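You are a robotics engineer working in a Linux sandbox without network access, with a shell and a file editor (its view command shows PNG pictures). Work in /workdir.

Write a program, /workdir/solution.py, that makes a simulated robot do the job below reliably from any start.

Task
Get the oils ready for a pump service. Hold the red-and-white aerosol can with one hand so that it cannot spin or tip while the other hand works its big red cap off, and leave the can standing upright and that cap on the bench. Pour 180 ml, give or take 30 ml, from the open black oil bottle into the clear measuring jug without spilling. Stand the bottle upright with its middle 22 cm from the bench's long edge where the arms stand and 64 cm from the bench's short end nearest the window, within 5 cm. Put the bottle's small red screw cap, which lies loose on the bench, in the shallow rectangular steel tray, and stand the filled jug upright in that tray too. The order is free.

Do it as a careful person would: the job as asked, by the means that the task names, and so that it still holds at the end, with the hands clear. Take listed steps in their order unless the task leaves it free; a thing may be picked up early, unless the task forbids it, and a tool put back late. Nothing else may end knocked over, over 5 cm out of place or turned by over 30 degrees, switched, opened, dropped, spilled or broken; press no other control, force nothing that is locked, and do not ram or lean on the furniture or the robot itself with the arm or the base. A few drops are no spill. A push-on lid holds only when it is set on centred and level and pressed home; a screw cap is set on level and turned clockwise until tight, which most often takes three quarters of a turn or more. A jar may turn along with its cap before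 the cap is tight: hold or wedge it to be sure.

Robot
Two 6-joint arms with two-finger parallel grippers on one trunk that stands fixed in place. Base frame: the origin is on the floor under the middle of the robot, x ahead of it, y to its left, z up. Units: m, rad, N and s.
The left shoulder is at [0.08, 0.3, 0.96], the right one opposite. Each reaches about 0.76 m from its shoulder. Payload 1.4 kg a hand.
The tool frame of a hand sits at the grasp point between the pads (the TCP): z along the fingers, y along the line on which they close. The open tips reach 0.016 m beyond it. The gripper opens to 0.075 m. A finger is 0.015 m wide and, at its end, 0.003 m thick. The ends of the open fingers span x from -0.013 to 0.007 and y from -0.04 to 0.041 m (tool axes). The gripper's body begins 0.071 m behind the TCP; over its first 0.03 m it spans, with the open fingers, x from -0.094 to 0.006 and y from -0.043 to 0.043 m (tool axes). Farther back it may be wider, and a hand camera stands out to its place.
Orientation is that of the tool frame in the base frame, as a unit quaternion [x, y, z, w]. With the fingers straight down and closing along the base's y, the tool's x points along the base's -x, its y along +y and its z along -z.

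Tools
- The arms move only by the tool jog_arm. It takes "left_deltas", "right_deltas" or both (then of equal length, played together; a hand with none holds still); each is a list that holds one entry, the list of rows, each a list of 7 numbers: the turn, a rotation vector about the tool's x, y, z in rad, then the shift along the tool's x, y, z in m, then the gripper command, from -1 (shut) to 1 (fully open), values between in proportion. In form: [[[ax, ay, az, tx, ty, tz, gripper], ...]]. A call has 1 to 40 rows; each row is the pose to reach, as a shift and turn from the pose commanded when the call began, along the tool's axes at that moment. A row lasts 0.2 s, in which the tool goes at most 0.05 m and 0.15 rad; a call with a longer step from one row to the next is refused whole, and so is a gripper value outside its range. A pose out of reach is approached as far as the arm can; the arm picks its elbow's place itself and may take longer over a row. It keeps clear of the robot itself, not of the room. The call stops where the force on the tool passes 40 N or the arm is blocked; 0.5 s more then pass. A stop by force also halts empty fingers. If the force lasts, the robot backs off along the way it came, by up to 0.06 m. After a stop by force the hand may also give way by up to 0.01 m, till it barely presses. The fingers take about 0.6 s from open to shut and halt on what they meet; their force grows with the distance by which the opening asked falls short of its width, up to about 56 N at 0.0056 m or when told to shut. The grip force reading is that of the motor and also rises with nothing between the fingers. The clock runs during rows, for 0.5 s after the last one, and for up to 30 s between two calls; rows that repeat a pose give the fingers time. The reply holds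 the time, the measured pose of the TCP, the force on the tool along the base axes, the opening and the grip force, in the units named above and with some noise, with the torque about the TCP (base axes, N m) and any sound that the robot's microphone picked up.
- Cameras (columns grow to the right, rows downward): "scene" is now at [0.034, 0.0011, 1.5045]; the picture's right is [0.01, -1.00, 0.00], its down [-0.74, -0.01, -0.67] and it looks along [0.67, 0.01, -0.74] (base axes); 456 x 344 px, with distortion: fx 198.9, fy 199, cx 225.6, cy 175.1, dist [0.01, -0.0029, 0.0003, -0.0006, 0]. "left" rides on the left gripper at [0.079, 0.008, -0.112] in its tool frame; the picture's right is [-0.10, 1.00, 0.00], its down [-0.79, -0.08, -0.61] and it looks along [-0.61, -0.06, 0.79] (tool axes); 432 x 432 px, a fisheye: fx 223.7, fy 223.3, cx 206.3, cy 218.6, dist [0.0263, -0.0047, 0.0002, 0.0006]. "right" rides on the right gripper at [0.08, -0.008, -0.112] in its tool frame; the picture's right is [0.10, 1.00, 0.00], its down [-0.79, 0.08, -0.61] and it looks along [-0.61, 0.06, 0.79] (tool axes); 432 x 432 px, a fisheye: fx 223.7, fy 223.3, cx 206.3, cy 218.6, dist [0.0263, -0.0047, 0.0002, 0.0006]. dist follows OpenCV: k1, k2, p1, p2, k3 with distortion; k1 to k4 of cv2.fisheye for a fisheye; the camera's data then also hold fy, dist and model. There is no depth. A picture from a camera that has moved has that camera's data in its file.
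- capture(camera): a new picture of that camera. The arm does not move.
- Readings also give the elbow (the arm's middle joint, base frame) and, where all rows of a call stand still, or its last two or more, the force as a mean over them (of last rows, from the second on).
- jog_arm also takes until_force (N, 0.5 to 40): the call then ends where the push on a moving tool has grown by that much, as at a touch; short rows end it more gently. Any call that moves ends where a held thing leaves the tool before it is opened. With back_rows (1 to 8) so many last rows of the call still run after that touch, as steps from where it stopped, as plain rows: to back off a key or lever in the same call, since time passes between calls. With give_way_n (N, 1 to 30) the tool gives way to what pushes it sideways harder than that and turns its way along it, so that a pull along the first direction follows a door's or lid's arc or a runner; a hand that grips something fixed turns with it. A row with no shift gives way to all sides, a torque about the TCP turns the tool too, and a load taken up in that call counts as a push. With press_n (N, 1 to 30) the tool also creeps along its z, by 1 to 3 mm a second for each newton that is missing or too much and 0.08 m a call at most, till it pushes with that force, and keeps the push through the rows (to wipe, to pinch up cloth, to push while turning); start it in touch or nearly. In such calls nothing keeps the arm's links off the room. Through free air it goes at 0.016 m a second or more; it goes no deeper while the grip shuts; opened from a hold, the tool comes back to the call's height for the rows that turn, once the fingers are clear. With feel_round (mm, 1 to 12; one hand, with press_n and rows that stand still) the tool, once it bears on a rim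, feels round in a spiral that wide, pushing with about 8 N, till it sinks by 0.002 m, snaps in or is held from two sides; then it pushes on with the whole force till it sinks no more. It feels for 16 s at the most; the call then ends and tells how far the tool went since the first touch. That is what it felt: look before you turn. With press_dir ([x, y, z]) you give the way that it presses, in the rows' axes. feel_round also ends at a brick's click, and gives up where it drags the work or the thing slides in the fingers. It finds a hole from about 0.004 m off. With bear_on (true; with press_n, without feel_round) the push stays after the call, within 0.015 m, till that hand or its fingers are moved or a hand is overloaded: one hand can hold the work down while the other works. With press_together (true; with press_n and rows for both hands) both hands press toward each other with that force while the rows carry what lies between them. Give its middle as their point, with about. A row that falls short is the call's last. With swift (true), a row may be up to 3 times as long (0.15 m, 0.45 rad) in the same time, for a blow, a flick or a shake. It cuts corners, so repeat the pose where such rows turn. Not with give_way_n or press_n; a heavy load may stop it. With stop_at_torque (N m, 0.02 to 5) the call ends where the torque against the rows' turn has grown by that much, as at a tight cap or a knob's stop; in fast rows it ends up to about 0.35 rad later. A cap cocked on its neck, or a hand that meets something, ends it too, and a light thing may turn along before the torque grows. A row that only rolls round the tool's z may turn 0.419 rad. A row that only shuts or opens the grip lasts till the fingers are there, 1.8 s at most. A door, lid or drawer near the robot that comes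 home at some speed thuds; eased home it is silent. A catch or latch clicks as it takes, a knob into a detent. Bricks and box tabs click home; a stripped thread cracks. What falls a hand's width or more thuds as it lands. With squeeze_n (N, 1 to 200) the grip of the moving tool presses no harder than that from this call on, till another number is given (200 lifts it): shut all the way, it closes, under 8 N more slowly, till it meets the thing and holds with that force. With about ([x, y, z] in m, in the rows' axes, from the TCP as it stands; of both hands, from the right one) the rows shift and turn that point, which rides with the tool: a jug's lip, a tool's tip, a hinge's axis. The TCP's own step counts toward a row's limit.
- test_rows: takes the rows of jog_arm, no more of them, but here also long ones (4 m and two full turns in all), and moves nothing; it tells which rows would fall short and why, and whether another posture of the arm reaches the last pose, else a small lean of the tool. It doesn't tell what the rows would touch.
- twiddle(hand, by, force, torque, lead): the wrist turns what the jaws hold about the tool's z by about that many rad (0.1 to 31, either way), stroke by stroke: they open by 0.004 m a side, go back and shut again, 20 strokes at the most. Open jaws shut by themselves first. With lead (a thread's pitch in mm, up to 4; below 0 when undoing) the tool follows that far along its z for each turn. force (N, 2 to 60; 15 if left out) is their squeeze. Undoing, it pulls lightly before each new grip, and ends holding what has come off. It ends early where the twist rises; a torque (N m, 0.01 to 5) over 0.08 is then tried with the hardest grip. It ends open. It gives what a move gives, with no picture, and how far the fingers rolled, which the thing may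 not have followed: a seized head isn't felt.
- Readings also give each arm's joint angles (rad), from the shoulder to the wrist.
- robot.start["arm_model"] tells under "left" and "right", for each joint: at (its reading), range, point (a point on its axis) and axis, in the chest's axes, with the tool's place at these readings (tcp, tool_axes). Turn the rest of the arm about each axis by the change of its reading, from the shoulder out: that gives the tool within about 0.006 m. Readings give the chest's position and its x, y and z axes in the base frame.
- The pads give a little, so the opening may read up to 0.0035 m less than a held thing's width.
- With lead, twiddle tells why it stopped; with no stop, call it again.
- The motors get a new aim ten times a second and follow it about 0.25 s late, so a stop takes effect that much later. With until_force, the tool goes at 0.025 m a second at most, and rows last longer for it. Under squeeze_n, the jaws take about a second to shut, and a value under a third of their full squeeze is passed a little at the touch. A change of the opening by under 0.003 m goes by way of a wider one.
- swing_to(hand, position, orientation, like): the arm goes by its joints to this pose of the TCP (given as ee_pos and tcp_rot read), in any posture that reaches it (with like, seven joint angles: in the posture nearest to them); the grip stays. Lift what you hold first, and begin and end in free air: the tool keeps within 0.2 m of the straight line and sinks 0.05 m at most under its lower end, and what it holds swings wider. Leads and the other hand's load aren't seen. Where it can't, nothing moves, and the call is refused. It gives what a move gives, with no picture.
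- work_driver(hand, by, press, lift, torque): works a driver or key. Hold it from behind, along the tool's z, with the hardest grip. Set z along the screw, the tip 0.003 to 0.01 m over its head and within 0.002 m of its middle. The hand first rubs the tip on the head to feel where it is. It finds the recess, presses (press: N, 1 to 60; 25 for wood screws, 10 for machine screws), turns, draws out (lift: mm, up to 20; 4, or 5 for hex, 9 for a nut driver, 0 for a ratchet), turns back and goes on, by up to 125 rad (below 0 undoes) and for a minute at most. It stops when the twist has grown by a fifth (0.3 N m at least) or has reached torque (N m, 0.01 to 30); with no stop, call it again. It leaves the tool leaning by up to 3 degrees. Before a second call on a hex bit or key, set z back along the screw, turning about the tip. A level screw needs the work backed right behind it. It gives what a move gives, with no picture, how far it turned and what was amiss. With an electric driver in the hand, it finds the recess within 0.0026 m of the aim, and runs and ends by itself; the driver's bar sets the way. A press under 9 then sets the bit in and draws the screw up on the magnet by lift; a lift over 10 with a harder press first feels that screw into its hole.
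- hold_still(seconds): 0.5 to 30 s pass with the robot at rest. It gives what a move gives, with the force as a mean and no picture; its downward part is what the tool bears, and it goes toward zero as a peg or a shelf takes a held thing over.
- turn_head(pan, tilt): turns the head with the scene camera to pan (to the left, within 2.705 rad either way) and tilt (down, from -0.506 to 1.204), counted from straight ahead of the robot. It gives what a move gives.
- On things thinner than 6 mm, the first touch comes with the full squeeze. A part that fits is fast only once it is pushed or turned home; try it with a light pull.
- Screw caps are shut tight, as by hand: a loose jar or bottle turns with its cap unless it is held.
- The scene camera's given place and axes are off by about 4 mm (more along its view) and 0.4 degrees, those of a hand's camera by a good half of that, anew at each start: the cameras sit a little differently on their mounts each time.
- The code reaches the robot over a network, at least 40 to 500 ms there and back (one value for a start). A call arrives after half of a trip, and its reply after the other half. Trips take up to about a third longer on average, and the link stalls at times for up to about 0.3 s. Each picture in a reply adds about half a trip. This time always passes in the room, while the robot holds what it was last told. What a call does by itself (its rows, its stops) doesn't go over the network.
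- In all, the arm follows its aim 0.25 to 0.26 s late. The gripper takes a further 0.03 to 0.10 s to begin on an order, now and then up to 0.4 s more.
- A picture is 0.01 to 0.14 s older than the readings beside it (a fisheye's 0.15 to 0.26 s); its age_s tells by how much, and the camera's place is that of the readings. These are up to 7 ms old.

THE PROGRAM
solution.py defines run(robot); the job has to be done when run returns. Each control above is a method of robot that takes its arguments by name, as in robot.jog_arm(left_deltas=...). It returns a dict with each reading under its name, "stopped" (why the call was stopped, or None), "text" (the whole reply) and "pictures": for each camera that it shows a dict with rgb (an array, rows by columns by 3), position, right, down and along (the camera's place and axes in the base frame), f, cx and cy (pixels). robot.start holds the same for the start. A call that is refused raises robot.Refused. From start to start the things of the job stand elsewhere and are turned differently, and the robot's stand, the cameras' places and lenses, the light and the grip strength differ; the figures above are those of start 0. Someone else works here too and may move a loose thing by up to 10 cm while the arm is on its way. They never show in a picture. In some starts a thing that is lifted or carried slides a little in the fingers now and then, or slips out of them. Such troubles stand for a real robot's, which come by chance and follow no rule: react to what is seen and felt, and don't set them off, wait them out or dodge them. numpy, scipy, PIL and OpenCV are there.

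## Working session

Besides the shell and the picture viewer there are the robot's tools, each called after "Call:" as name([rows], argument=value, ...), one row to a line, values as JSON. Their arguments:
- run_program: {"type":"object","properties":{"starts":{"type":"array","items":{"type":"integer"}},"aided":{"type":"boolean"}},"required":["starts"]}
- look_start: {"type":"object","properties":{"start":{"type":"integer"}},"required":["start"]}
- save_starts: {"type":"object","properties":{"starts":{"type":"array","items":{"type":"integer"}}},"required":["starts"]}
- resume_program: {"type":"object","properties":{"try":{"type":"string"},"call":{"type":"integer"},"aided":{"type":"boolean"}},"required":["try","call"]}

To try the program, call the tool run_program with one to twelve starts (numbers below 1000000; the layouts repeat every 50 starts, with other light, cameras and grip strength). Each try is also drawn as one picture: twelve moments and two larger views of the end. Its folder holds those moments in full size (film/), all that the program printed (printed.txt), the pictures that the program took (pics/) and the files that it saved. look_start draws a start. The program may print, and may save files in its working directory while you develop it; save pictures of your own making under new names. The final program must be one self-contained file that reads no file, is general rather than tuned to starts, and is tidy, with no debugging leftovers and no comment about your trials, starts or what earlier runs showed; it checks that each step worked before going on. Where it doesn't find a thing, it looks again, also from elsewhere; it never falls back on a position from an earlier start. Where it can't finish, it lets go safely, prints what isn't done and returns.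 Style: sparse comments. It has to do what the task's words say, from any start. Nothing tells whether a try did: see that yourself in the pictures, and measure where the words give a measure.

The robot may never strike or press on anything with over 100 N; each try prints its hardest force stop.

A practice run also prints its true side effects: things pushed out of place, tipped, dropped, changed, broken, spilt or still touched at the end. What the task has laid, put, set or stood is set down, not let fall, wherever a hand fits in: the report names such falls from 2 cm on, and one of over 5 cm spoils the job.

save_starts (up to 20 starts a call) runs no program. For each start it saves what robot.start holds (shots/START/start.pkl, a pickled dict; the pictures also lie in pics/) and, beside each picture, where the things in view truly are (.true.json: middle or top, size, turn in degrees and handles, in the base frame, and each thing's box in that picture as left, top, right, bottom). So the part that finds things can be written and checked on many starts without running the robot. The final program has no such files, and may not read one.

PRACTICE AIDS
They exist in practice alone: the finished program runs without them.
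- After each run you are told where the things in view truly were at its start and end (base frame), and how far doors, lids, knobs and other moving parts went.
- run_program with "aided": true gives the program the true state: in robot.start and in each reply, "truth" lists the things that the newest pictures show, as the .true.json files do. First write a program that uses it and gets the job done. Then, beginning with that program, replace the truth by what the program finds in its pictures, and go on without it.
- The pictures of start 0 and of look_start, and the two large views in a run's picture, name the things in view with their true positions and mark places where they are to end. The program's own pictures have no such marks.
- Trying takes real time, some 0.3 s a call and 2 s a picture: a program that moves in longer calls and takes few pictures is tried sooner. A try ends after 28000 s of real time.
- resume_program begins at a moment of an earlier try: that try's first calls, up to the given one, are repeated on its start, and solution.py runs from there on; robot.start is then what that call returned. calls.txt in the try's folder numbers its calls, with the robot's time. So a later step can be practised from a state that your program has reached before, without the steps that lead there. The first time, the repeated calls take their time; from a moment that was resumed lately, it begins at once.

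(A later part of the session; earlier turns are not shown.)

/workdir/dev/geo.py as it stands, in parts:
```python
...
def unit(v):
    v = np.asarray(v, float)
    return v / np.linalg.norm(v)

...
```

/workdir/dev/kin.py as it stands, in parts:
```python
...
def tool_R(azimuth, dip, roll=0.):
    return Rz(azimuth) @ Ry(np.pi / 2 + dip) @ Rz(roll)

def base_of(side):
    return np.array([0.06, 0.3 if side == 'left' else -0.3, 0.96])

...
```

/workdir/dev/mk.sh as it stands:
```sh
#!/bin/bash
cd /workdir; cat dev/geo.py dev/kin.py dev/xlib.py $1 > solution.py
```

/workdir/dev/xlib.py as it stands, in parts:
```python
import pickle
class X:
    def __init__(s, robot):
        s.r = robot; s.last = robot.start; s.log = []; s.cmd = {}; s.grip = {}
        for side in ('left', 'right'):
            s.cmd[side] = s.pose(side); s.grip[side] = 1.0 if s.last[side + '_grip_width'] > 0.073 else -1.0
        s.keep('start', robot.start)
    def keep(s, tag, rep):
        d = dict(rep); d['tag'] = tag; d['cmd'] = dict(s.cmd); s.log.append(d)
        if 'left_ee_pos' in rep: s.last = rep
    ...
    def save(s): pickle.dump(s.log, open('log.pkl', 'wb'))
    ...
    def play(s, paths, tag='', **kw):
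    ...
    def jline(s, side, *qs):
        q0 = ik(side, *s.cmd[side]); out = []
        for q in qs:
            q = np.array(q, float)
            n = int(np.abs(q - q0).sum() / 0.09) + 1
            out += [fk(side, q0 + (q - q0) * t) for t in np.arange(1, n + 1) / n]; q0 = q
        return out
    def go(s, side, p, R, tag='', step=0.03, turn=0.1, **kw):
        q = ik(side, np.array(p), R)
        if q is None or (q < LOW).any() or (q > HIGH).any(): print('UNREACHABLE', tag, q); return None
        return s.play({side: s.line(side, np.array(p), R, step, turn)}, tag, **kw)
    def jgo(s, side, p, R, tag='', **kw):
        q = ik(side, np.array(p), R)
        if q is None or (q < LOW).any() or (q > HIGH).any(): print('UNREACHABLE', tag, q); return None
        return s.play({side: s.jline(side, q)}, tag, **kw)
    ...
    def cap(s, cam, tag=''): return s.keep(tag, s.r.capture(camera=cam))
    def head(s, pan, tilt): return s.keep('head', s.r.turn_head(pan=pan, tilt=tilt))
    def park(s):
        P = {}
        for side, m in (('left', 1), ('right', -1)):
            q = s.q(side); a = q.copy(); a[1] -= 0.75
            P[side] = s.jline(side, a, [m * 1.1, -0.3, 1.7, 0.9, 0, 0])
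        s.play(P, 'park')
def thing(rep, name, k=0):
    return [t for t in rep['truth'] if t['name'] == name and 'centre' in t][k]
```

Call:
run_program(starts=[0], aided=true)

```text
start 0: the program ran to its end; ended at 115 s after 26 calls; force stops 0; side effects: none; picture: runs/004_start0/film.png
truly, at the start (base frame, m): penetrating oil can middle [0.531, -0.37, 0.861], turned 138.0 degrees; motor oil bottle middle [0.481, -0.17, 0.891], turned 24.0 degrees; measuring jug middle [0.608, 0.08, 0.852], turned 90.0 degrees; front strip of the bench top [0.515, -0.09, 0.78], turned -90.0 degrees; lid middle [0.5, -0.03, 0.791], turned -90.0 degrees; steel parts tray middle [0.517, 0.316, 0.791], turned -131.0 degrees; steel parts tray top [0.517, 0.316, 0.782], turned -131.0 degrees; lid middle [0.531, -0.37, 0.933], turned 138.0 degrees; short T-spanner middle [0.744, 0.46, 0.786], turned 18.0 degrees; clutch rotor middle [0.625, 0.625, 0.84], turned to -0.0 degrees (shut 0.0, open 360.0); 24 mm spanner middle [0.68, -0.422, 0.787], turned -88.0 degrees; stripped engine middle [0.651, 0.647, 0.844], turned -90.0 degrees; primer bulb middle [0.595, 0.688, 0.873], slid to -0.0 (shut 0.0, open 0.006)
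truly, at the end (base frame, m): penetrating oil can middle [0.531, -0.37, 0.861], turned 138.0 degrees; motor oil bottle middle [0.481, -0.17, 0.891], turned 24.0 degrees; measuring jug middle [0.608, 0.08, 0.852], turned 90.0 degrees; front strip of the bench top [0.515, -0.09, 0.78], turned -90.0 degrees; lid middle [0.5, -0.03, 0.791], turned -90.0 degrees; steel parts tray middle [0.517, 0.316, 0.791], turned -131.0 degrees; steel parts tray top [0.517, 0.316, 0.782], turned -131.0 degrees; lid middle [0.531, -0.37, 0.933], turned 138.0 degrees
truly, parts that move: clutch rotor turns from 0 (shut) to 360 (open) degrees: -0 at the start, -0 to -0 on the way, -0 at the end; primer bulb slides from 0 (shut) to 6 (open) mm: -0 at the start, -0 to -0 on the way, -0 at the end; clutch drum turns from 0 (shut) to 360 (open) degrees: 0 at the start, 0 to 0 on the way, 0 at the end
-0.3, 1.1] T [-0.02, 0.06, -0.03] w 0.0748 0.1 None []
look left t 29.3 p [0.4987 0.2993 1.0766] err [-1.3 -0.7 -3.4] [0.3 0.6 0.2] F [-3.0, -3.3, -4.2] T [0.05, 0.0, 0.09] w 0.0748 0.0 None []
look left t 37.8 p [0.5042 0.3013 1.0618] err [ 0.5  0.7 -3.5] [ 0.   0.9 -0.4] F [1.6, 0.4, 1.1] T [-0.02, 0.06, -0.07] w 0.0748 0.1 None []
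look left t 39.8 p [0.5008 0.3001 1.0762] err [ 0.8  0.1 -3.8] [ 0.1  0.8 -0.3] F [0.8, 0.9, -0.1] T [-0.01, 0.1, -0.11] w 0.0748 0.1 None []
look left t 46.6 p [0.5007 0.2021 1.0772] err [ 0.7  2.1 -2.8] [0.2 0.7 0.6] F [5.4, -0.8, 2.4] T [0.03, 0.08, 0.08] w 0.0748 0.1 None []
look left t 52.5 p [0.5011 0.1994 1.0781] err [ 1.1 -0.6 -1.9] [ 0.7  0.2 -0.1] F [3.7, -1.2, 3.1] T [0.08, 0.1, 0.02] w 0.0748 0.0 None []
look left t 58.1 p [0.4188 0.2499 1.0499] err [-1.2 -0.1 -0.1] [-0.3 -0.2  0.4] F [-3.5, 0.9, -3.2] T [-0.07, -0.07, 0.01] w 0.0748 0.0 None []
park left t 62.9 p [0.2105 0.5882 1.1195] err [ 3.9  0.1 -0.3] [-0.2  0.4 -0.6] F [2.4, -0.5, 0.3] T [-0.03, 0.05, -0.03] w 0.0748 0.0 None []
look right t 67.7 p [ 0.4191 -0.2518  1.0511] err [-0.9 -1.8  1.1] [ 0.  -0.7 -0.3] F [-3.5, -1.4, -2.6] T [-0.01, -0.06, 0.02] w 0.075 0.0 None []
look right t 70.2 p [ 0.4993 -0.1528  1.0848] err [-0.7 -2.8  4.8] [ 0.  -0.5 -0.3] F [-3.4, -2.6, -1.7] T [0.06, -0.02, 0.01] w 0.075 0.1 None []
look right t 73.0 p [ 0.5975 -0.199   1.0873] err [-2.5  1.   7.3] [-0.  -0.7  0.3] F [2.1, 0.0, 3.6] T [-0.08, 0.12, 0.06] w 0.075 0.1 None []
look right t 81.2 p [ 0.4999 -0.2993  1.078 ] err [-0.1  0.7 -2. ] [-0.2  0.1 -0.5] F [-2.7, 1.1, -2.9] T [-0.05, -0.03, -0.07] w 0.075 0.1 None []
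look right t 89.7 p [ 0.5042 -0.3014  1.0608] err [ 0.5 -0.8 -4.5] [-0.1  0.7  0.4] F [4.2, 0.3, 2.7] T [-0.04, 0.08, 0.08] w 0.075 0.0 None []
look right t 91.7 p [ 0.5011 -0.3006  1.0761] err [ 1.1 -0.6 -3.9] [-0.2  1.1  0.4] F [1.3, -0.2, 0.3] T [-0.01, 0.06, 0.04] w 0.075 0.1 None []
look right t 98.5 p [ 0.5011 -0.203   1.0756] err [ 1.1 -3.  -4.4] [-0.1  0.6 -0.4] F [3.9, 1.0, 2.0] T [0.0, 0.08, -0.05] w 0.075 0.0 None []
look right t 104.4 p [ 0.5017 -0.1992  1.0775] err [ 1.7  0.8 -2.5] [-0.3  0.3  0. ] F [1.6, 0.1, -1.0] T [-0.03, -0.03, 0.04] w 0.075 0.1 None []
look right t 110.0 p [ 0.4198 -0.2501  1.0509] err [-0.2 -0.1  0.9] [ 0.5 -0.3 -0.4] F [-1.3, -0.1, -2.3] T [0.04, -0.09, -0.04] w 0.075 0.1 None []
park right t 114.9 p [ 0.2063 -0.589   1.119 ] err [-0.3 -0.9 -0.8] [0.2 0.4 0.1] F [3.3, -1.9, 5.6] T [0.1, 0.09, -0.03] w 0.075 0.0 None []
```

```bash
cd /workdir; ls runs/004_start0 runs/004_start0/*/; head -c 5000 runs/004_start0/printed.txt; cat runs/004_start0/calls.txt | cut -c1-200 | head -12
```

```text
runs/004_start0:
calls.txt
film
film.png
log.pkl
pics
printed.txt
solution.py

runs/004_start0/film/:
00_0s.png
01_11s.png
02_11s.png
03_29s.png
04_38s.png
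05_53s.png
06_58s.png
07_73s.png
08_81s.png
09_98s.png
10_104s.png
11_115s.png

runs/004_start0/pics/:
000_left.json
000_left.png
000_right.json
000_right.png
000_scene.json
000_scene.png
008_scene.json
008_scene.png
<class 'list'> [{'name': 'penetrating oil can', 'centre': [0.531, -0.37, 0.861], 'size': [0.066, 0.066, 0.162], 'yaw': 138.0, 'tilt': 0, 'foot_top_z': [0.78, 0.941]}, {'name': 'motor oil bottle', 'centre': [0.481, -0.17, 0.891], 'size': [0.117, 0.058, 0.223], 'yaw': 24.0, 'tilt': 0, 'foot_top_z': [0.78, 1.003]}, {'name': 'measuring jug', 'centre': [0.608, 0.08, 0.852], 'size': [0.173, 0.12, 0.145], 'yaw': 90.0, 'tilt': 0, 'foot_top_z': [0.78, 0.925], 'handles': [[0.608, 0.16, 0.86]]}, {'name': 'front strip of the bench', 'top': [0.515, -0.09, 0.78], 'size': [1.0, 0.22], 'yaw': -90.0}, {'name': 'lid', 'centre
park left t 5.6 p [0.2087 0.5879 1.1195] err [ 2.1 -0.2 -0.3] [-0.1  0.3 -0.4] F [0.9, -0.8, -0.1] T [-0.06, 0.03, -0.06] w 0.0748 0.1 None []
park right t 5.6 p [ 0.2071 -0.5881  1.1191] err [ 0.5  0.  -0.7] [0.4 0.3 0.4] F [1.3, 1.5, -1.4] T [-0.05, 0.06, 0.02] w 0.075 0.2 None []
clock: 6.7
left_ee_pos: [0.2086, 0.5879, 1.1195]
left_tcp_rot: [-0.474, 0.781, 0.213, 0.347]
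left_force: [1.6, 1.0, 1.5]
left_wrist_torque: [-0.03, 0.02, -0.04]
left_grip_width: 0.0748
left_grasp_force: 0.1
left_joint angles: [-1.093, -0.293, 0.0, 1.695, 0.902, 1.574, -0.002]
left_elbow: [0.0329, 0.251, 1.214]
right_ee_pos: [0.207, -0.5881, 1.1191]
right_tcp_rot: [0.476, 0.781, -0.211, 0.345]
right_force: [1.1, -0.2, 1.8]
right_wrist_torque: [0.01, 0.03, 0.0]
right_grip_width: 0.075
right_grasp_force: 0.0
right_joint angles: [-1.098, -0.291, 0.0, 1.693, 0.908, 1.569, -0.003]
right_elbow: [0.0334, -0.2512, 1.2144]
chest position: [-0.0001, -0.0, 0.9601]
chest axes: [[1.0, 0.0, 0.0], [0.0, 1.0, 0.0], [0.0, 0.0, 1.0]]
head pan, tilt: [0.0, 0.948] []
clock: 8.0
left_ee_pos: [0.2086, 0.5879, 1.1194]
left_tcp_rot: [-0.474, 0.781, 0.213, 0.347]
left_force: [1.5, 1.0, 1.7]
left_wrist_torque: [-0.06, 0.01, -0.01]
left_grip_width: 0.0748
left_grasp_force: 0.1
left_joint angles: [-1.093, -0.293, 0.0, 1.695, 0.902, 1.574, -0.002]
left_elbow: [0.0329, 0.251, 1.214]
right_ee_pos: [0.2069, -0.5881, 1.1191]
right_tcp_rot: [0.476, 0.781, -0.211, 0.345]
right_force: [0.3, -0.1, 1.0]
right_wrist_torque: [0.03, 0.01, 0.0]
right_grip_width: 0.075
right_grasp_force: 0.1
right_joint angles: [-1.1, -0.291, 0.0, 1.693, 0.908, 1.569, -0.003]
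right_elbow: [0.0334, -0.2512, 1.2144]
chest position: [-0.0001, -0.0, 0.9601]
chest axes: [[1.0, 0.0, 0.0], [0.0, 1.0, 0.0], [0.0, 0.0, 1.0]]
head pan, tilt: [0.298, 0.948] []
clock: 9.5
left_ee_pos: [0.2085, 0.5879, 1.1194]
left_tcp_rot: [-0.474, 0.781, 0.213, 0.347]
left_force: [2.1, 0.7, 2.0]
left_wrist_torque: [-0.05, 0.0, -0.01]
left_grip_width: 0.0748
left_grasp_force: 0.1
left_joint angles: [-1.093, -0.295, 0.0, 1.696, 0.902, 1.574, -0.002]
left_elbow: [0.0329, 0.251, 1.214]
right_ee_pos: [0.2069, -0.5882, 1.1191]
right_tcp_rot: [0.476, 0.781, -0.211, 0.345]
right_force: [1.4, -1.0, 1.3]
right_wrist_torque: [0.03, 0.04, 0.03]
right_grip_width: 0.075
right_grasp_force: 0.0
right_joint angles: [-1.1, -0.291, 0.0, 1.693, 0.908, 1.569, -0.003]
right_elbow: [0.0334, -0.2512, 1.2144]
chest position: [-0.0001, -0.0, 0.9601]
chest axes: [[1.0, 0.0, 0.0], [0.0, 1.0, 0.0], [0.0, 0.0, 1.0]]
head pan, tilt: [-0.497, 0.948] []
taken dict_keys(['stopped', 'text', 'taken', 'truth', 'pictures'])
look left t 15.8 p [0.4185 0.2519 1.051 ] err [-1.5  1.9  1. ] [ 0.2 -0.3  0.6] F [-3.4, 2.3, -2.8] T [0.01, 0.04, 0.01] w 0.0748 0.0 None []
look left t 18.3 p [0.4989 0.1533 1.0834] err [-1.1  3.3  3.4] [ 0.2 -0.3  0.6] F [-2.0, 0.7, 0.5] T [0.05, 0.02, 0.03] w 0.0748 0.2 None []
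look left t 21.1 p [0.5982 0.1983 1.086 ] err [-1.8 -1.7  6. ] [ 0.2 -0.3 -0.5] F [-0.7, -0.3, 1.1] T [-0.02, 0.06, -0.03] w 0.0748 0.1 None []
look left t 29.3 p [0.4987 0.2993 1.0766] err [-1.3 -0.7 -3.4] [0.3 0.6 0.2] F [-3.0, -3.3, -4.2] T [0.05, 0.0, 0.09] w 0.0748 0.0 None []
look left t 37.8 p [0.5042 0.3013 1.0618] err [ 0.5  0.7 -3.5] [ 0.   0.9 -0.4] F [1.6, 0.4, 1.1] T [-0.02, 0.06, -0.07] w 0.0748 0.1 None []
look left t 39.8 p [0.5008 0.3001 1.0762] err [ 0.8  0.1 -3.8] [ 0.1  0.8 -0.3] F [0.8, 0.9, -0.1] T [-0.01, 0.1, -0.11] w 0.0748 0.1 None []
look left t 46.6 p [0.5007 0.2021 1.0772] err [ 0.7  2.1 -2.8] [0.2 0.7 0.6] F [5.4, -0.8, 2.4] T [0.03, 0.08, 0.08] w 0.0748 0.1 None []
look left t 52.5 p [0.5011 0.1994 1.0781] err [ 1.1 -0.6 -1.9] [ 0.7  0.2 -0.1] F [3.7, -1.2, 3.1] T [0.08, 0.1, 0.02] w 0.0748 0.0 None []
look left t 58.1 p [0.4188 0.2499 1.0499] err [-1.2 -0.1 -0.1] [-0.3 -0.2  0.4] F [-3.5, 0.9, -3.2] T [-0.07, -0.07, 0.01] w 0.0748 0.0 None []
park left t 62.9 p [0.2105 0.5882 1.1195] err [ 3.9  0.1 -0.3] [-0.2  0.4 -0.6] F [2.4, -0.5, 0.3] T [-0.03, 0.05, -0.03] w 0.0748 0.0 None []
look right t 67.7 p [ 0.4191 -0.2518  1.0511] err [-0.9 -1.8  1.1] [ 0.  -0.7 -0.3] F [-3.5, -1.4, -2.6] T [-0.01, -0.06, 0.02] w 0.075 0.0 None []
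look right t 70.2 p [ 0.4993 -0.1528  1.0848] err [-0.7 -2.8  4.8] [ 0.  -0.5 -0.3] F [-3.4, -2.6, -1.7] T [0.06, -0.02, 0.01] w 0.075 0.1 None []
look right t 73.0 p [ 0.5975 -0.199   1.0873] err1 5.6 s jog_arm
2 6.7 s turn_head
3 8.0 s turn_head
4 9.5 s turn_head
5 10.9 s turn_head
6 11.0 s capture
7 15.8 s jog_arm
8 18.3 s jog_arm
9 21.1 s jog_arm
10 29.3 s jog_arm
11 37.8 s jog_arm
12 39.8 s jog_arm
```

View /workdir/runs/004_start0/film.png

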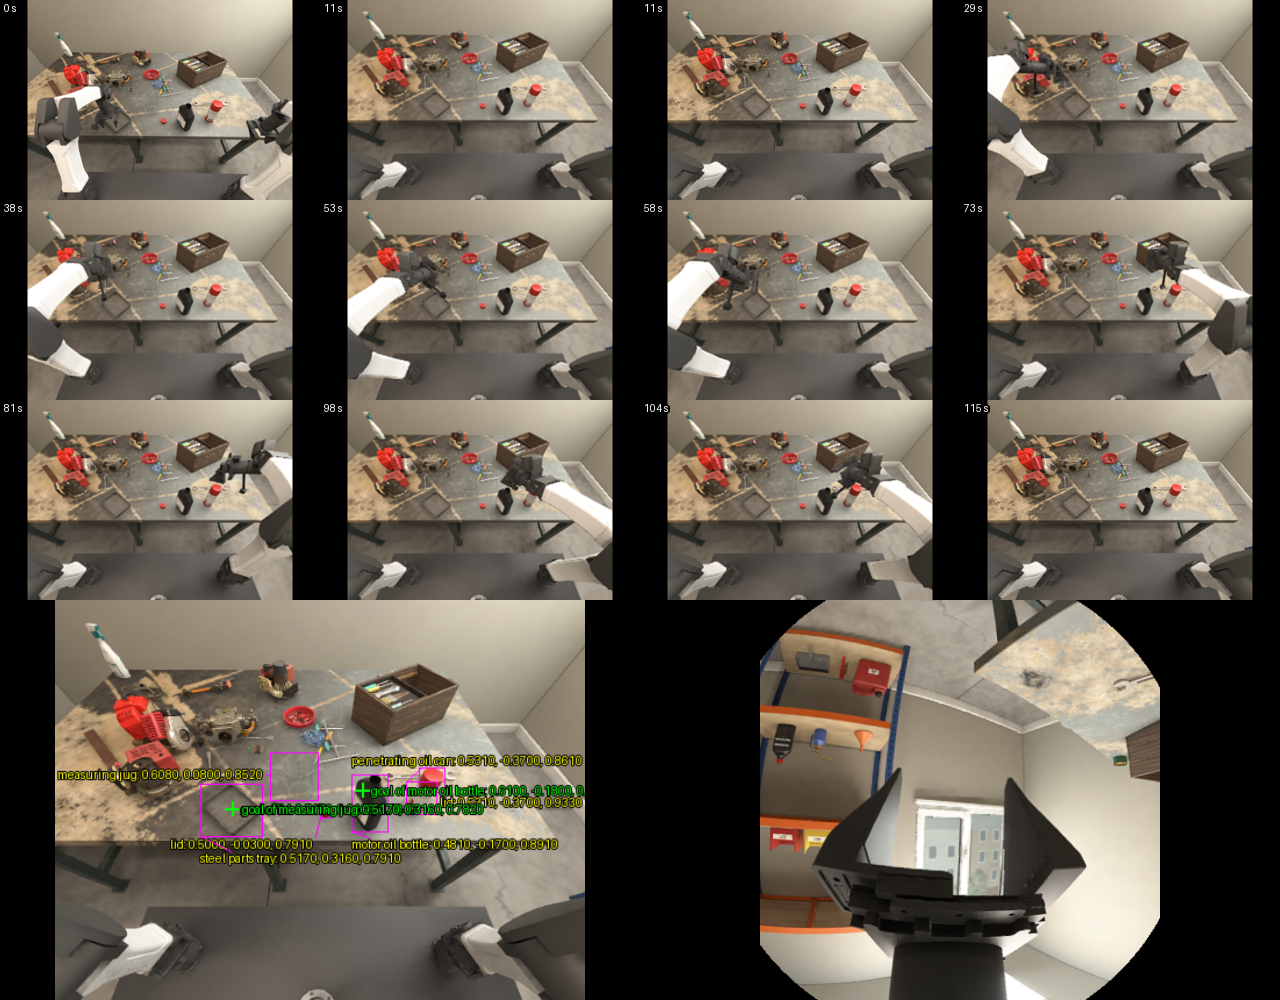

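```bash
cd /workdir; cat > dev/e2.py <<'E'
def run(robot):
    x = X(robot)
    x.park()
    for pan, tilt in ((-0.4, 1.0), (0.3, 1.0), (0, 1.0)):
        x.head(pan, tilt); x.cap('scene', 'scene')
    jug = np.array(thing(robot.start, 'measuring jug')['centre'])
    for side, m in (('left', 1), ('right', -1)):
        for p, az, dip, roll in (((0.38, 0.25, 1.05), -0.2, 1.3, 0), ((0.42, 0.15, 1.08), -0.5, 1.0, 0), ((0.5, 0.15, 1.08), -0.4, 0.7, 0), ((0.62, 0.2, 1.1), -0.2, 0.6, 0), ((0.5, 0.2, 1.1), -0.7, 0.9, 0), ((0.45, 0.2, 1.1), 0.2, 0.9, 0), ((0.45, 0.2, 1.08), -0.2, 0.9, 1.0), ((0.45, 0.2, 1.08), -0.2, 0.9, -1.0), ((0.4, 0.2, 1.08), -0.2, 0.5, 1.8), ((0.4, 0.2, 1.08), -0.2, 0.5, -1.8), ((0.38, 0.25, 1.05), -0.2, 1.3, 0)):
            if x.jgo(side, (p[0], m * p[1], p[2]), tool_R(m * az, dip, m * roll), 'look'): x.cap(side, side)
        if side == 'left':
            for d, dip, z in ((0.12, 1.0, 0.97), (0.13, 0.8, 0.92), (0.13, 0.6, 0.88), (0.12, 0.4, 0.89)):
                u = unit((jug - base_of(side)) * [1, 1, 0]); p = jug - d * u; p[2] = z
                if x.jgo(side, p, tool_R(np.arctan2(u[1], u[0]), dip), 'jug'): x.cap(side, 'jug')
            p[2] = 1.08
            x.go(side, p, tool_R(np.arctan2(u[1], u[0]), 0.6), 'up')
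        x.play({side: x.jline(side, [m * 1.1, -0.3, 1.7, 0.9, 0, 0])}, 'park')
    x.save()
E
dev/mk.sh dev/e2.py
```

```text
(no output)
```

Call:
run_program(starts=[0,2,19,33], aided=true)

```text
start 0: the program ran to its end; ended at 178 s after 68 calls; force stops 0; side effects: none; picture: runs/005_start0/film.png
truly, at the start (base frame, m): penetrating oil can middle [0.531, -0.37, 0.861], turned 138.0 degrees; motor oil bottle middle [0.481, -0.17, 0.891], turned 24.0 degrees; measuring jug middle [0.608, 0.08, 0.852], turned 90.0 degrees; front strip of the bench top [0.515, -0.09, 0.78], turned -90.0 degrees; lid middle [0.5, -0.03, 0.791], turned -90.0 degrees; steel parts tray middle [0.517, 0.316, 0.791], turned -131.0 degrees; steel parts tray top [0.517, 0.316, 0.782], turned -131.0 degrees; lid middle [0.531, -0.37, 0.933], turned 138.0 degrees; short T-spanner middle [0.744, 0.46, 0.786], turned 18.0 degrees; clutch rotor middle [0.625, 0.625, 0.84], turned to -0.0 degrees (shut 0.0, open 360.0); 24 mm spanner middle [0.68, -0.422, 0.787], turned -88.0 degrees; stripped engine middle [0.651, 0.647, 0.844], turned -90.0 degrees; primer bulb middle [0.595, 0.688, 0.873], slid to -0.0 (shut 0.0, open 0.006)
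truly, at the end (base frame, m): penetrating oil can middle [0.531, -0.37, 0.861], turned 138.0 degrees; motor oil bottle middle [0.481, -0.17, 0.891], turned 24.0 degrees; measuring jug middle [0.608, 0.08, 0.852], turned 90.0 degrees; front strip of the bench top [0.515, -0.09, 0.78], turned -90.0 degrees; lid middle [0.5, -0.03, 0.791], turned -90.0 degrees; steel parts tray middle [0.517, 0.316, 0.791], turned -131.0 degrees; steel parts tray top [0.517, 0.316, 0.782], turned -131.0 degrees; lid middle [0.531, -0.37, 0.933], turned 138.0 degrees
truly, parts that move: clutch rotor turns from 0 (shut) to 360 (open) degrees: -0 at the start, -0 to -0 on the way, -0 at the end; primer bulb slides from 0 (shut) to 6 (open) mm: -0 at the start, -0 to -0 on the way, -0 at the end; clutch drum turns from 0 (shut) to 360 (open) degrees: 0 at the start, 0 to 0 on the way, 0 at the end
0.12, -0.01] w 0.0748 0.1 None []
up left t 94.6 p [0.4952 0.1247 1.0833] err [-1.4 -0.   3.3] [-0.3 -0.4 -0.2] F [-4.7, 3.2, -3.4] T [-0.06, -0.11, -0.04] w 0.0748 0.0 None []
park left t 100.5 p [0.2094 0.5889 1.1224] err [2.8 0.8 2.6] [ 0.5  0.  -0.4] F [3.0, 1.7, -0.2] T [0.14, 0.02, -0.01] w 0.0748 0.1 None []
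look right t 106.9 p [ 0.38   -0.2518  1.052 ] err [-0.  -1.8  2. ] [ 0.3 -0.5 -0.4] F [-7.0, -1.0, -5.2] T [0.01, -0.08, -0.07] w 0.075 0.0 None []
look right t 109.2 p [ 0.4188 -0.1538  1.0799] err [-1.2 -3.8 -0.1] [-0.3  0.2 -0.5] F [3.8, 0.5, 3.4] T [-0.03, 0.11, -0.01] w 0.075 0.1 None []
look right t 111.7 p [ 0.4987 -0.1485  1.0847] err [-1.3  1.5  4.7] [-0.1 -0.4  0.4] F [3.2, 1.5, 2.7] T [-0.09, 0.07, 0.0] w 0.075 0.2 None []
look right t 115.1 p [ 0.6184 -0.1982  1.1045] err [-1.6  1.8  4.5] [ 0.  -0.5  0.3] F [-5.2, -0.4, -2.5] T [-0.03, 0.01, 0.07] w 0.075 0.0 None []
look right t 119.0 p [ 0.5039 -0.1999  1.0953] err [ 3.9  0.1 -4.7] [-0.3  0.1 -0.4] F [1.3, 1.0, -1.2] T [-0.05, -0.09, -0.01] w 0.075 0.0 None []
look right t 125.1 p [ 0.4524 -0.1999  1.0964] err [ 2.4  0.1 -3.6] [0.  0.7 0.1] F [-2.4, -1.8, -1.3] T [0.07, -0.08, 0.05] w 0.075 0.1 None []
look right t 130.8 p [ 0.4511 -0.2019  1.0783] err [ 1.1 -1.9 -1.7] [-0.2  0.5 -0.6] F [3.7, 1.4, 3.2] T [-0.04, 0.08, -0.01] w 0.075 0.0 None []
look right t 136.4 p [ 0.4511 -0.1996  1.0773] err [ 1.1  0.4 -2.7] [-0.7  0.3  0.5] F [2.3, 0.6, 2.7] T [-0.09, 0.05, 0.02] w 0.075 0.1 None []
look right t 145.1 p [ 0.4119 -0.2128  1.0609] err [ 1.1  0.1 -1.1] [0.2 0.6 0. ] F [3.8, 1.2, 2.2] T [-0.01, 0.1, -0.02] w 0.075 0.0 None []
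look right t 149.5 p [ 0.4008 -0.1998  1.0799] err [ 0.8  0.2 -0.1] [ 0.2  0.6 -0.3] F [1.7, 0.1, 2.9] T [-0.01, 0.07, 0.01] w 0.075 0.0 None []
look right t 158.1 p [ 0.3888 -0.19    1.0575] err [1.4 0.3 0.9] [-0.4 -0.1  0.1] F [3.0, 2.3, 2.4] T [-0.14, 0.05, -0.03] w 0.075 0.0 None []
look right t 160.3 p [ 0.4006 -0.1992  1.0813] err [0.6 0.8 1.3] [-0.4 -0.2  0.3] F [1.2, 2.9, 2.3] T [-0.06, 0.07, -0.07] w 0.075 0.1 None []
look right t 168.9 p [ 0.3858 -0.231   1.0461] err [-0.7 -0.6 -0.3] [ 0.3 -0.1 -0.2] F [-4.4, -0.1, -3.8] T [0.01, -0.1, -0.05] w 0.075 0.1 None []
look right t 171.9 p [ 0.3793 -0.251   1.05  ] err [-0.7 -1.   0. ] [ 0.1 -0.2 -0.2] F [-5.5, -1.2, -4.2] T [0.05, -0.05, -0.04] w 0.075 0.0 None []
park right t 178.3 p [ 0.2071 -0.5879  1.1185] err [ 0.5  0.2 -1.3] [0.4 0.4 0.2] F [3.0, -2.6, 4.4] T [0.1, 0.08, -0.01] w 0.075 0.0 None []

start 2: the program ran to its end; ended at 186 s after 68 calls; force stops 0; side effects: none; picture: runs/005_start2/film.png
truly, at the start (base frame, m): penetrating oil can middle [0.474, -0.224, 0.861], turned 111.0 degrees; motor oil bottle middle [0.566, -0.049, 0.891], turned -27.0 degrees; measuring jug middle [0.594, 0.113, 0.852], turned 90.0 degrees; front strip of the bench top [0.465, -0.04, 0.78], turned -90.0 degrees; lid middle [0.45, 0.02, 0.791], turned -90.0 degrees; steel parts tray middle [0.423, 0.235, 0.791], turned -107.0 degrees; steel parts tray top [0.423, 0.235, 0.782], turned -107.0 degrees; lid middle [0.474, -0.224, 0.933], turned 111.0 degrees; 24 mm spanner middle [0.63, -0.372, 0.787], turned -88.0 degrees; short T-spanner middle [0.694, 0.51, 0.786], turned 18.0 degrees; loose clutch middle [0.796, 0.321, 0.785], turned -90.0 degrees; clutch rotor middle [0.575, 0.675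, 0.84], turned to -0.0 degrees (shut 0.0, open 360.0); stripped engine middle [0.601, 0.697, 0.844], turned -90.0 degrees
truly, at the end (base frame, m): penetrating oil can middle [0.474, -0.224, 0.861], turned 111.0 degrees; motor oil bottle middle [0.566, -0.049, 0.891], turned -27.0 degrees; measuring jug middle [0.594, 0.113, 0.852], turned 90.0 degrees; front strip of the bench top [0.465, -0.04, 0.78], turned -90.0 degrees; lid middle [0.45, 0.02, 0.791], turned -90.0 degrees; steel parts tray middle [0.423, 0.235, 0.791], turned -107.0 degrees; steel parts tray top [0.423, 0.235, 0.782], turned -107.0 degrees; primer bulb middle [0.545, 0.738, 0.873], slid to -0.0 (shut 0.0, open 0.006)
truly, parts that move: clutch rotor turns from 0 (shut) to 360 (open) degrees: -0 at the start, -0 to -0 on the way, -0 at the end; primer bulb slides from 0 (shut) to 6 (open) mm: -0 at the start, -0 to -0 on the way, -0 at the end
 None []
up left t 100.1 p [0.4794 0.1534 1.0815] err [-1.3  0.7  1.5] [-0.1 -0.6 -0.1] F [-4.2, 2.2, -4.2] T [-0.04, -0.11, -0.02] w 0.0752 0.1 None []
park left t 105.8 p [0.2084 0.59   1.1156] err [ 1.8  1.9 -4.2] [-0.5  0.1  0.1] F [1.2, 1.6, 0.2] T [0.02, -0.04, 0.02] w 0.0752 0.1 None []
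look right t 112.2 p [ 0.3796 -0.2508  1.0501] err [-0.4 -0.8  0.1] [ 0.1  0.  -0.2] F [-4.1, -0.9, -3.5] T [0.06, -0.03, 0.0] w 0.0754 0.1 None []
look right t 114.7 p [ 0.419  -0.1525  1.0777] err [-1.  -2.5 -2.3] [-0.3  0.6 -0.7] F [-1.5, -2.7, -3.4] T [0.02, 0.04, -0.03] w 0.0754 0.1 None []
look right t 117.6 p [ 0.499  -0.1497  1.0815] err [-1.   0.3  1.5] [-0.2 -0.1  0.4] F [4.3, 2.4, 3.3] T [-0.07, 0.06, -0.01] w 0.0754 0.0 None []
look right t 121.2 p [ 0.6177 -0.1978  1.1024] err [-2.3  2.2  2.4] [ 0.  -0.1  0.6] F [-7.6, -2.2, -4.6] T [-0.01, -0.02, 0.02] w 0.0754 0.0 None []
look right t 125.3 p [ 0.503  -0.1989  1.0916] err [ 3.   1.1 -8.4] [-0.   1.1 -0.2] F [-2.2, 0.6, -5.0] T [0.01, -0.06, -0.09] w 0.0754 0.1 None []
look right t 131.5 p [ 0.4515 -0.1998  1.0963] err [ 1.5  0.2 -3.7] [0.1 0.7 0.3] F [2.2, 0.7, -0.8] T [-0.05, -0.02, 0.05] w 0.0754 0.1 None []
look right t 137.4 p [ 0.4517 -0.2016  1.0778] err [ 1.7 -1.6 -2.2] [-0.1  0.7 -0.9] F [5.5, 2.7, 3.2] T [-0.03, 0.04, -0.05] w 0.0754 0.0 None []
look right t 143.2 p [ 0.4512 -0.1989  1.0778] err [ 1.2  1.1 -2.2] [-0.6  0.3  0.6] F [5.2, 1.2, 3.3] T [-0.01, 0.04, 0.03] w 0.0754 0.1 None []
look right t 152.1 p [ 0.4118 -0.2134  1.0608] err [ 1.  -0.5 -1.2] [ 0.2  0.4 -0.2] F [5.0, 0.2, 3.2] T [0.05, 0.03, 0.06] w 0.0754 0.0 None []
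look right t 156.6 p [ 0.4006 -0.2005  1.0795] err [ 0.6 -0.5 -0.5] [ 0.1  0.3 -0.2] F [2.5, -1.2, 2.9] T [0.01, 0.15, 0.02] w 0.0754 0.1 None []
look right t 165.4 p [ 0.3883 -0.1893  1.057 ] err [0.9 1.  0.4] [-0.5  0.   0.3] F [2.8, 1.7, 2.2] T [-0.11, 0.06, -0.03] w 0.0754 0.1 None []
look right t 167.7 p [ 0.4008 -0.1991  1.0796] err [ 0.8  0.9 -0.4] [-0.5 -0.1  0.3] F [1.1, -0.7, -0.1] T [-0.05, -0.03, 0.1] w 0.0754 0.1 None []
look right t 176.6 p [ 0.3859 -0.231   1.0456] err [-0.6 -0.6 -0.8] [ 0.3  0.1 -0.3] F [-0.4, 0.9, -0.5] T [0.05, -0.08, -0.04] w 0.0754 0.0 None []
look right t 179.7 p [ 0.3791 -0.2508  1.0503] err [-0.9 -0.8  0.3] [ 0.1 -0.3 -0.4] F [0.4, -0.1, -0.1] T [-0.01, 0.0, -0.03] w 0.0754 0.0 None []
park right t 186.4 p [ 0.209  -0.5875  1.1181] err [ 2.4  0.6 -1.7] [0.5 0.7 0.4] F [2.4, -0.3, 1.0] T [0.05, 0.03, -0.05] w 0.0754 0.0 None []

start 19: the program ran to its end; ended at 184 s after 68 calls; force stops 0; side effects: none; picture: runs/005_start19/film.png
truly, at the start (base frame, m): penetrating oil can middle [0.478, -0.229, 0.861], turned -39.0 degrees; motor oil bottle middle [0.59, -0.082, 0.891], turned -175.0 degrees; measuring jug middle [0.587, 0.102, 0.852], turned 179.0 degrees; front strip of the bench top [0.465, -0.09, 0.78], turned -90.0 degrees; lid middle [0.45, -0.03, 0.791], turned -90.0 degrees; steel parts tray middle [0.496, 0.287, 0.791], turned 88.0 degrees; steel parts tray top [0.496, 0.287, 0.782], turned 88.0 degrees; lid middle [0.478, -0.229, 0.933], turned -39.0 degrees; short T-spanner middle [0.694, 0.46, 0.786], turned 18.0 degrees; 24 mm spanner middle [0.63, -0.422, 0.787], turned -88.0 degrees; clutch rotor middle [0.575, 0.625, 0.84], turned to -0.0 degrees (shut 0.0, open 360.0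); stripped engine middle [0.601, 0.647, 0.844], turned -90.0 degrees; loose clutch middle [0.796, 0.271, 0.785], turned -90.0 degrees; primer bulb middle [0.545, 0.688, 0.873], slid to -0.0 (shut 0.0, open 0.006)
truly, at the end (base frame, m): penetrating oil can middle [0.478, -0.229, 0.861], turned -39.0 degrees; motor oil bottle middle [0.59, -0.082, 0.891], turned -175.0 degrees; measuring jug middle [0.57, 0.016, 0.852], turned -179.0 degrees; front strip of the bench top [0.465, -0.09, 0.78], turned -90.0 degrees; lid middle [0.45, -0.03, 0.791], turned -90.0 degrees; steel parts tray middle [0.496, 0.287, 0.791], turned 88.0 degrees; steel parts tray top [0.496, 0.287, 0.782], turned 88.0 degrees
truly, parts that move: clutch rotor turns from 0 (shut) to 360 (open) degrees: -0 at the start, -0 to -0 on the way, -0 at the end; primer bulb slides from 0 (shut) to 6 (open) mm: -0 at the start, -0 to -0 on the way, -0 at the end; clutch drum turns from 0 (shut) to 360 (open) degrees: 0 at the start, 0 to 0 on the way, 0 at the end
0 None []
up left t 98.4 p [0.4727 0.1463 1.0829] err [-2.   2.1  2.9] [-0.2 -0.5  0.1] F [-6.3, 2.0, -4.7] T [-0.06, -0.12, 0.0] w 0.0749 0.2 None []
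park left t 104.0 p [0.207  0.5904 1.1199] err [0.4 2.3 0.1] [ 0.2 -0.2 -0.3] F [1.3, 0.9, 0.1] T [0.06, -0.04, -0.05] w 0.0749 0.1 None []
look right t 110.4 p [ 0.3791 -0.2518  1.0492] err [-0.9 -1.8 -0.8] [ 0.2 -0.2 -0.6] F [-1.6, -1.7, -1.4] T [0.02, -0.05, 0.02] w 0.0751 0.0 None []
look right t 112.9 p [ 0.4188 -0.154   1.0733] err [-1.2 -4.  -6.7] [-0.5  0.9 -0.6] F [2.8, 0.8, 0.0] T [-0.04, 0.02, -0.1] w 0.0751 0.1 None []
look right t 115.5 p [ 0.4978 -0.1499  1.0822] err [-2.2  0.1  2.2] [-0.3 -0.2  0.3] F [-1.6, -0.7, 1.7] T [-0.04, 0.02, -0.03] w 0.0751 0.1 None []
look right t 119.1 p [ 0.6188 -0.1971  1.1035] err [-1.2  2.9  3.5] [-0.1 -0.7  0.8] F [-8.3, -1.4, -5.1] T [0.01, -0.07, 0.03] w 0.0751 0.1 None []
look right t 123.1 p [ 0.502  -0.2002  1.0961] err [ 2.  -0.2 -3.9] [-0.3  0.6 -0.1] F [5.4, 1.6, 2.5] T [-0.02, 0.04, -0.1] w 0.0751 0.1 None []
look right t 129.3 p [ 0.4511 -0.201   1.0971] err [ 1.1 -1.  -2.9] [-0.1  0.8  0.1] F [6.7, 2.8, 6.0] T [-0.04, 0.07, 0.04] w 0.0751 0.0 None []
look right t 135.1 p [ 0.4512 -0.2011  1.0765] err [ 1.2 -1.1 -3.5] [-0.3  0.6 -0.7] F [0.0, -0.8, -1.6] T [0.03, -0.06, -0.11] w 0.0751 0.1 None []
look right t 140.8 p [ 0.4521 -0.1998  1.0777] err [ 2.1  0.2 -2.3] [-0.4  0.4  0.2] F [1.2, 1.4, -1.2] T [-0.06, -0.04, 0.01] w 0.0751 0.1 None []
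look right t 149.6 p [ 0.4115 -0.2128  1.0602] err [ 0.7  0.1 -1.8] [ 0.1  0.7 -0.3] F [4.5, 0.4, 3.5] T [0.05, 0.15, 0.02] w 0.0751 0.0 None []
look right t 154.1 p [ 0.4019 -0.2001  1.0787] err [ 1.9 -0.1 -1.3] [ 0.   0.5 -0.1] F [4.6, 1.0, 3.4] T [0.02, 0.12, 0.03] w 0.0751 0.0 None []
look right t 163.1 p [ 0.3887 -0.1889  1.0553] err [ 1.3  1.4 -1.3] [-0.4  0.2  0.2] F [2.0, -0.7, -0.7] T [-0.01, -0.04, 0.08] w 0.0751 0.1 None []
look right t 165.3 p [ 0.4014 -0.1985  1.0787] err [ 1.4  1.5 -1.3] [-0.8  0.1  0.3] F [1.2, 0.8, 0.5] T [-0.1, -0.03, 0.03] w 0.0751 0.1 None []
look right t 174.1 p [ 0.3867 -0.2306  1.0465] err [ 0.2 -0.2  0.1] [ 0.3 -0.2 -0.4] F [-4.0, -0.3, -2.6] T [0.0, -0.05, -0.04] w 0.0751 0.1 None []
look right t 177.1 p [ 0.3791 -0.2502  1.0507] err [-0.9 -0.2  0.7] [ 0.5 -0.1 -0.4] F [-6.0, -2.3, -5.5] T [0.07, -0.05, -0.06] w 0.0751 0.0 None []
park right t 183.7 p [ 0.2092 -0.5874  1.1186] err [ 2.6  0.7 -1.2] [0.4 0.4 0.7] F [2.0, -1.3, 1.5] T [0.04, 0.04, 0.04] w 0.0751 0.1 None []

start 33: the program ran to its end; ended at 180 s after 68 calls; force stops 0; side effects: none; picture: runs/005_start33/film.png
truly, at the start (base frame, m): penetrating oil can middle [0.559, -0.237, 0.861], turned -29.0 degrees; motor oil bottle middle [0.663, -0.142, 0.891], turned 71.0 degrees; measuring jug middle [0.593, 0.094, 0.852], turned -176.0 degrees; front strip of the bench top [0.515, -0.09, 0.78], turned -90.0 degrees; lid middle [0.5, -0.03, 0.791], turned -90.0 degrees; steel parts tray middle [0.519, 0.301, 0.791], turned 153.0 degrees; steel parts tray top [0.519, 0.301, 0.782], turned 153.0 degrees; lid middle [0.559, -0.237, 0.933], turned -29.0 degrees; 24 mm spanner middle [0.68, -0.422, 0.787], turned -88.0 degrees; short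 T-spanner middle [0.744, 0.46, 0.786], turned 18.0 degrees; clutch rotor middle [0.625, 0.625, 0.84], turned to -0.0 degrees (shut 0.0, open 360.0); stripped engine middle [0.651, 0.647, 0.844], turned -90.0 degrees; primer bulb middle [0.595, 0.688, 0.873], slid to -0.0 (shut 0.0, open 0.006)
truly, at the end (base frame, m): penetrating oil can middle [0.559, -0.237, 0.861], turned -29.0 degrees; motor oil bottle middle [0.663, -0.142, 0.891], turned 71.0 degrees; measuring jug middle [0.593, 0.094, 0.852], turned -176.0 degrees; front strip of the bench top [0.515, -0.09, 0.78], turned -90.0 degrees; lid middle [0.5, -0.03, 0.791], turned -90.0 degrees; steel parts tray middle [0.519, 0.301, 0.791], turned 153.0 degrees; steel parts tray top [0.519, 0.301, 0.782], turned 153.0 degrees
truly, parts that move: clutch rotor turns from 0 (shut) to 360 (open) degrees: -0 at the start, -0 to -0 on the way, -0 at the end; primer bulb slides from 0 (shut) to 6 (open) mm: -0 at the start, -0 to -0 on the way, -0 at the end
up left t 95.4 p [0.4814 0.1379 1.0823] err [0.3 0.6 2.3] [-0.1 -0.8  0.2] F [-4.4, 2.4, -3.3] T [-0.03, -0.09, -0.05] w 0.0748 0.0 None []
park left t 101.2 p [0.2078 0.5897 1.1185] err [ 1.2  1.6 -1.3] [-0.   0.2 -0. ] F [0.8, -0.7, -2.4] T [0.09, -0.04, 0.09] w 0.0748 0.0 None []
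look right t 107.7 p [ 0.3784 -0.2522  1.0497] err [-1.6 -2.2 -0.3] [ 0.4 -0.3 -0.4] F [-4.7, -1.0, -4.5] T [-0.01, -0.04, -0.05] w 0.0753 0.1 None []
look right t 109.9 p [ 0.4183 -0.1521  1.0809] err [-1.7 -2.1  0.9] [-0.   0.5 -0.6] F [0.6, -0.2, 0.9] T [-0.05, 0.08, -0.09] w 0.0753 0.1 None []
look right t 112.4 p [ 0.4974 -0.1492  1.0833] err [-2.6  0.8  3.3] [-0.   0.1  0.1] F [-2.4, -1.6, -2.3] T [-0.06, -0.03, 0.02] w 0.0753 0.0 None []
look right t 115.9 p [ 0.6179 -0.1986  1.1034] err [-2.1  1.4  3.4] [-0.1 -0.4  0.6] F [-10.5, -2.0, -6.1] T [-0.01, -0.06, 0.01] w 0.0753 0.0 None []
look right t 119.9 p [ 0.5021 -0.1985  1.0959] err [ 2.1  1.5 -4.1] [ 0.2  0.3 -0. ] F [-5.6, -0.3, -6.8] T [0.03, -0.07, 0.01] w 0.0753 0.1 None []
look right t 126.0 p [ 0.4503 -0.2001  1.0966] err [ 0.3 -0.1 -3.4] [-0.3  0.6  0.5] F [1.6, -1.2, -1.2] T [-0.02, 0.02, 0.09] w 0.0753 0.1 None []
look right t 131.7 p [ 0.4507 -0.2021  1.0789] err [ 0.7 -2.1 -1.1] [-0.   0.4 -0.5] F [1.3, 0.2, 0.0] T [0.03, -0.03, -0.04] w 0.0753 0.0 None []
look right t 137.4 p [ 0.4509 -0.199   1.0789] err [ 0.9  1.  -1.1] [-0.3  0.3  0.2] F [1.7, 1.3, 2.1] T [-0.04, -0.04, 0.01] w 0.0753 0.0 None []
look right t 146.2 p [ 0.411  -0.2139  1.0612] err [ 0.2 -1.  -0.8] [ 0.2  0.4 -0.2] F [0.2, -0.4, -0.6] T [-0.01, 0.04, -0.07] w 0.0753 0.0 None []
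look right t 150.5 p [ 0.4005 -0.2008  1.0802] err [ 0.5 -0.8  0.2] [ 0.3  0.2 -0.4] F [2.8, 2.9, 3.3] T [-0.04, 0.1, -0.1] w 0.0753 0.0 None []
look right t 159.2 p [ 0.3886 -0.1897  1.0585] err [1.2 0.6 1.9] [-0.1 -0.1  0.1] F [1.3, 0.9, 1.1] T [-0.06, -0.03, 0.0] w 0.0753 0.0 None []
look right t 161.5 p [ 0.4008 -0.1999  1.0797] err [ 0.8  0.1 -0.3] [-0.3 -0.1  0.2] F [0.8, -0.8, -1.7] T [-0.01, -0.1, 0.1] w 0.0753 0.1 None []
look right t 170.2 p [ 0.3852 -0.2307  1.0464] err [-1.3 -0.3 -0. ] [ 0.5 -0.3 -0.3] F [-5.3, -2.0, -5.5] T [0.1, 0.0, -0.03] w 0.0753 0.0 None []
look right t 173.2 p [ 0.379  -0.2502  1.0508] err [-1.  -0.2  0.8] [ 0.4 -0.3 -0.4] F [-6.6, -1.8, -6.3] T [0.04, -0.04, -0.06] w 0.0753 0.1 None []
park right t 179.7 p [ 0.2074 -0.5877  1.1188] err [ 0.8  0.4 -1. ] [0.4 0.2 0.3] F [3.5, -2.6, 6.0] T [0.07, 0.11, -0.01] w 0.0753 0.0 None []
```

```bash
cd /workdir; ls runs
```

```text
003_start31
004_start0
005_start0
005_start19
005_start2
005_start33
```

```bash
cd /workdir; sed -i "s/^class X:/def print(*a):\n    open('log.txt','a').write(' '.join(map(str,a))+'\\\\n')\nclass X:/" dev/xlib.py; cat > dev/sheet.py <<'E'
import sys,pickle,cv2,numpy as np
def pics(run):
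    L=pickle.load(open(f'runs/{run}/log.pkl','rb')); out=[]
    last=None
    for d in L:
        if 'left_ee_pos' in d: last=d
        for c,p in d['pictures'].items(): out.append((d['tag'],c,p,last,d))
    return out
def sheet(ims,cols,scale=1,name='v/a.png',labels=None):
    ims=[cv2.resize(np.ascontiguousarray(m),None,fx=scale,fy=scale,interpolation=cv2.INTER_CUBIC if scale>1 else cv2.INTER_AREA) for m in ims]
    ims=[m if m.ndim==3 else cv2.cvtColor(m,cv2.COLOR_GRAY2RGB) for m in ims]
    h=max(m.shape[0] for m in ims); w=max(m.shape[1] for m in ims)
    W=np.zeros((h*-(-len(ims)//cols),w*cols,3),'u1')
    for i,m in enumerate(ims):
        if labels: cv2.putText(m,str(labels[i]),(3,14),0,0.5,(255,255,0),1)
        W[h*(i//cols):h*(i//cols)+m.shape[0],w*(i%cols):w*(i%cols)+m.shape[1]]=m
    cv2.imwrite(name,W[...,::-1])
if __name__=='__main__':
    P=pics(sys.argv[1]); cols=int(sys.argv[2]); sc=float(sys.argv[3])
    idx=eval(sys.argv[4]) if len(sys.argv)>4 else range(len(P))
    sheet([P[i][2]['rgb'] if P[i][1]=='scene' else P[i][2]['rgb'][::-1,::-1] for i in idx],cols,sc,labels=[f'{i%len(P)} {P[i][0]}' for i in idx])
E
python3 dev/sheet.py 005_start0 6 0.7 "range(6,30)"; cp v/a.png v/b.png; python3 dev/sheet.py 005_start0 2 2 "range(17,21)"
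```

```text
(no output)
```

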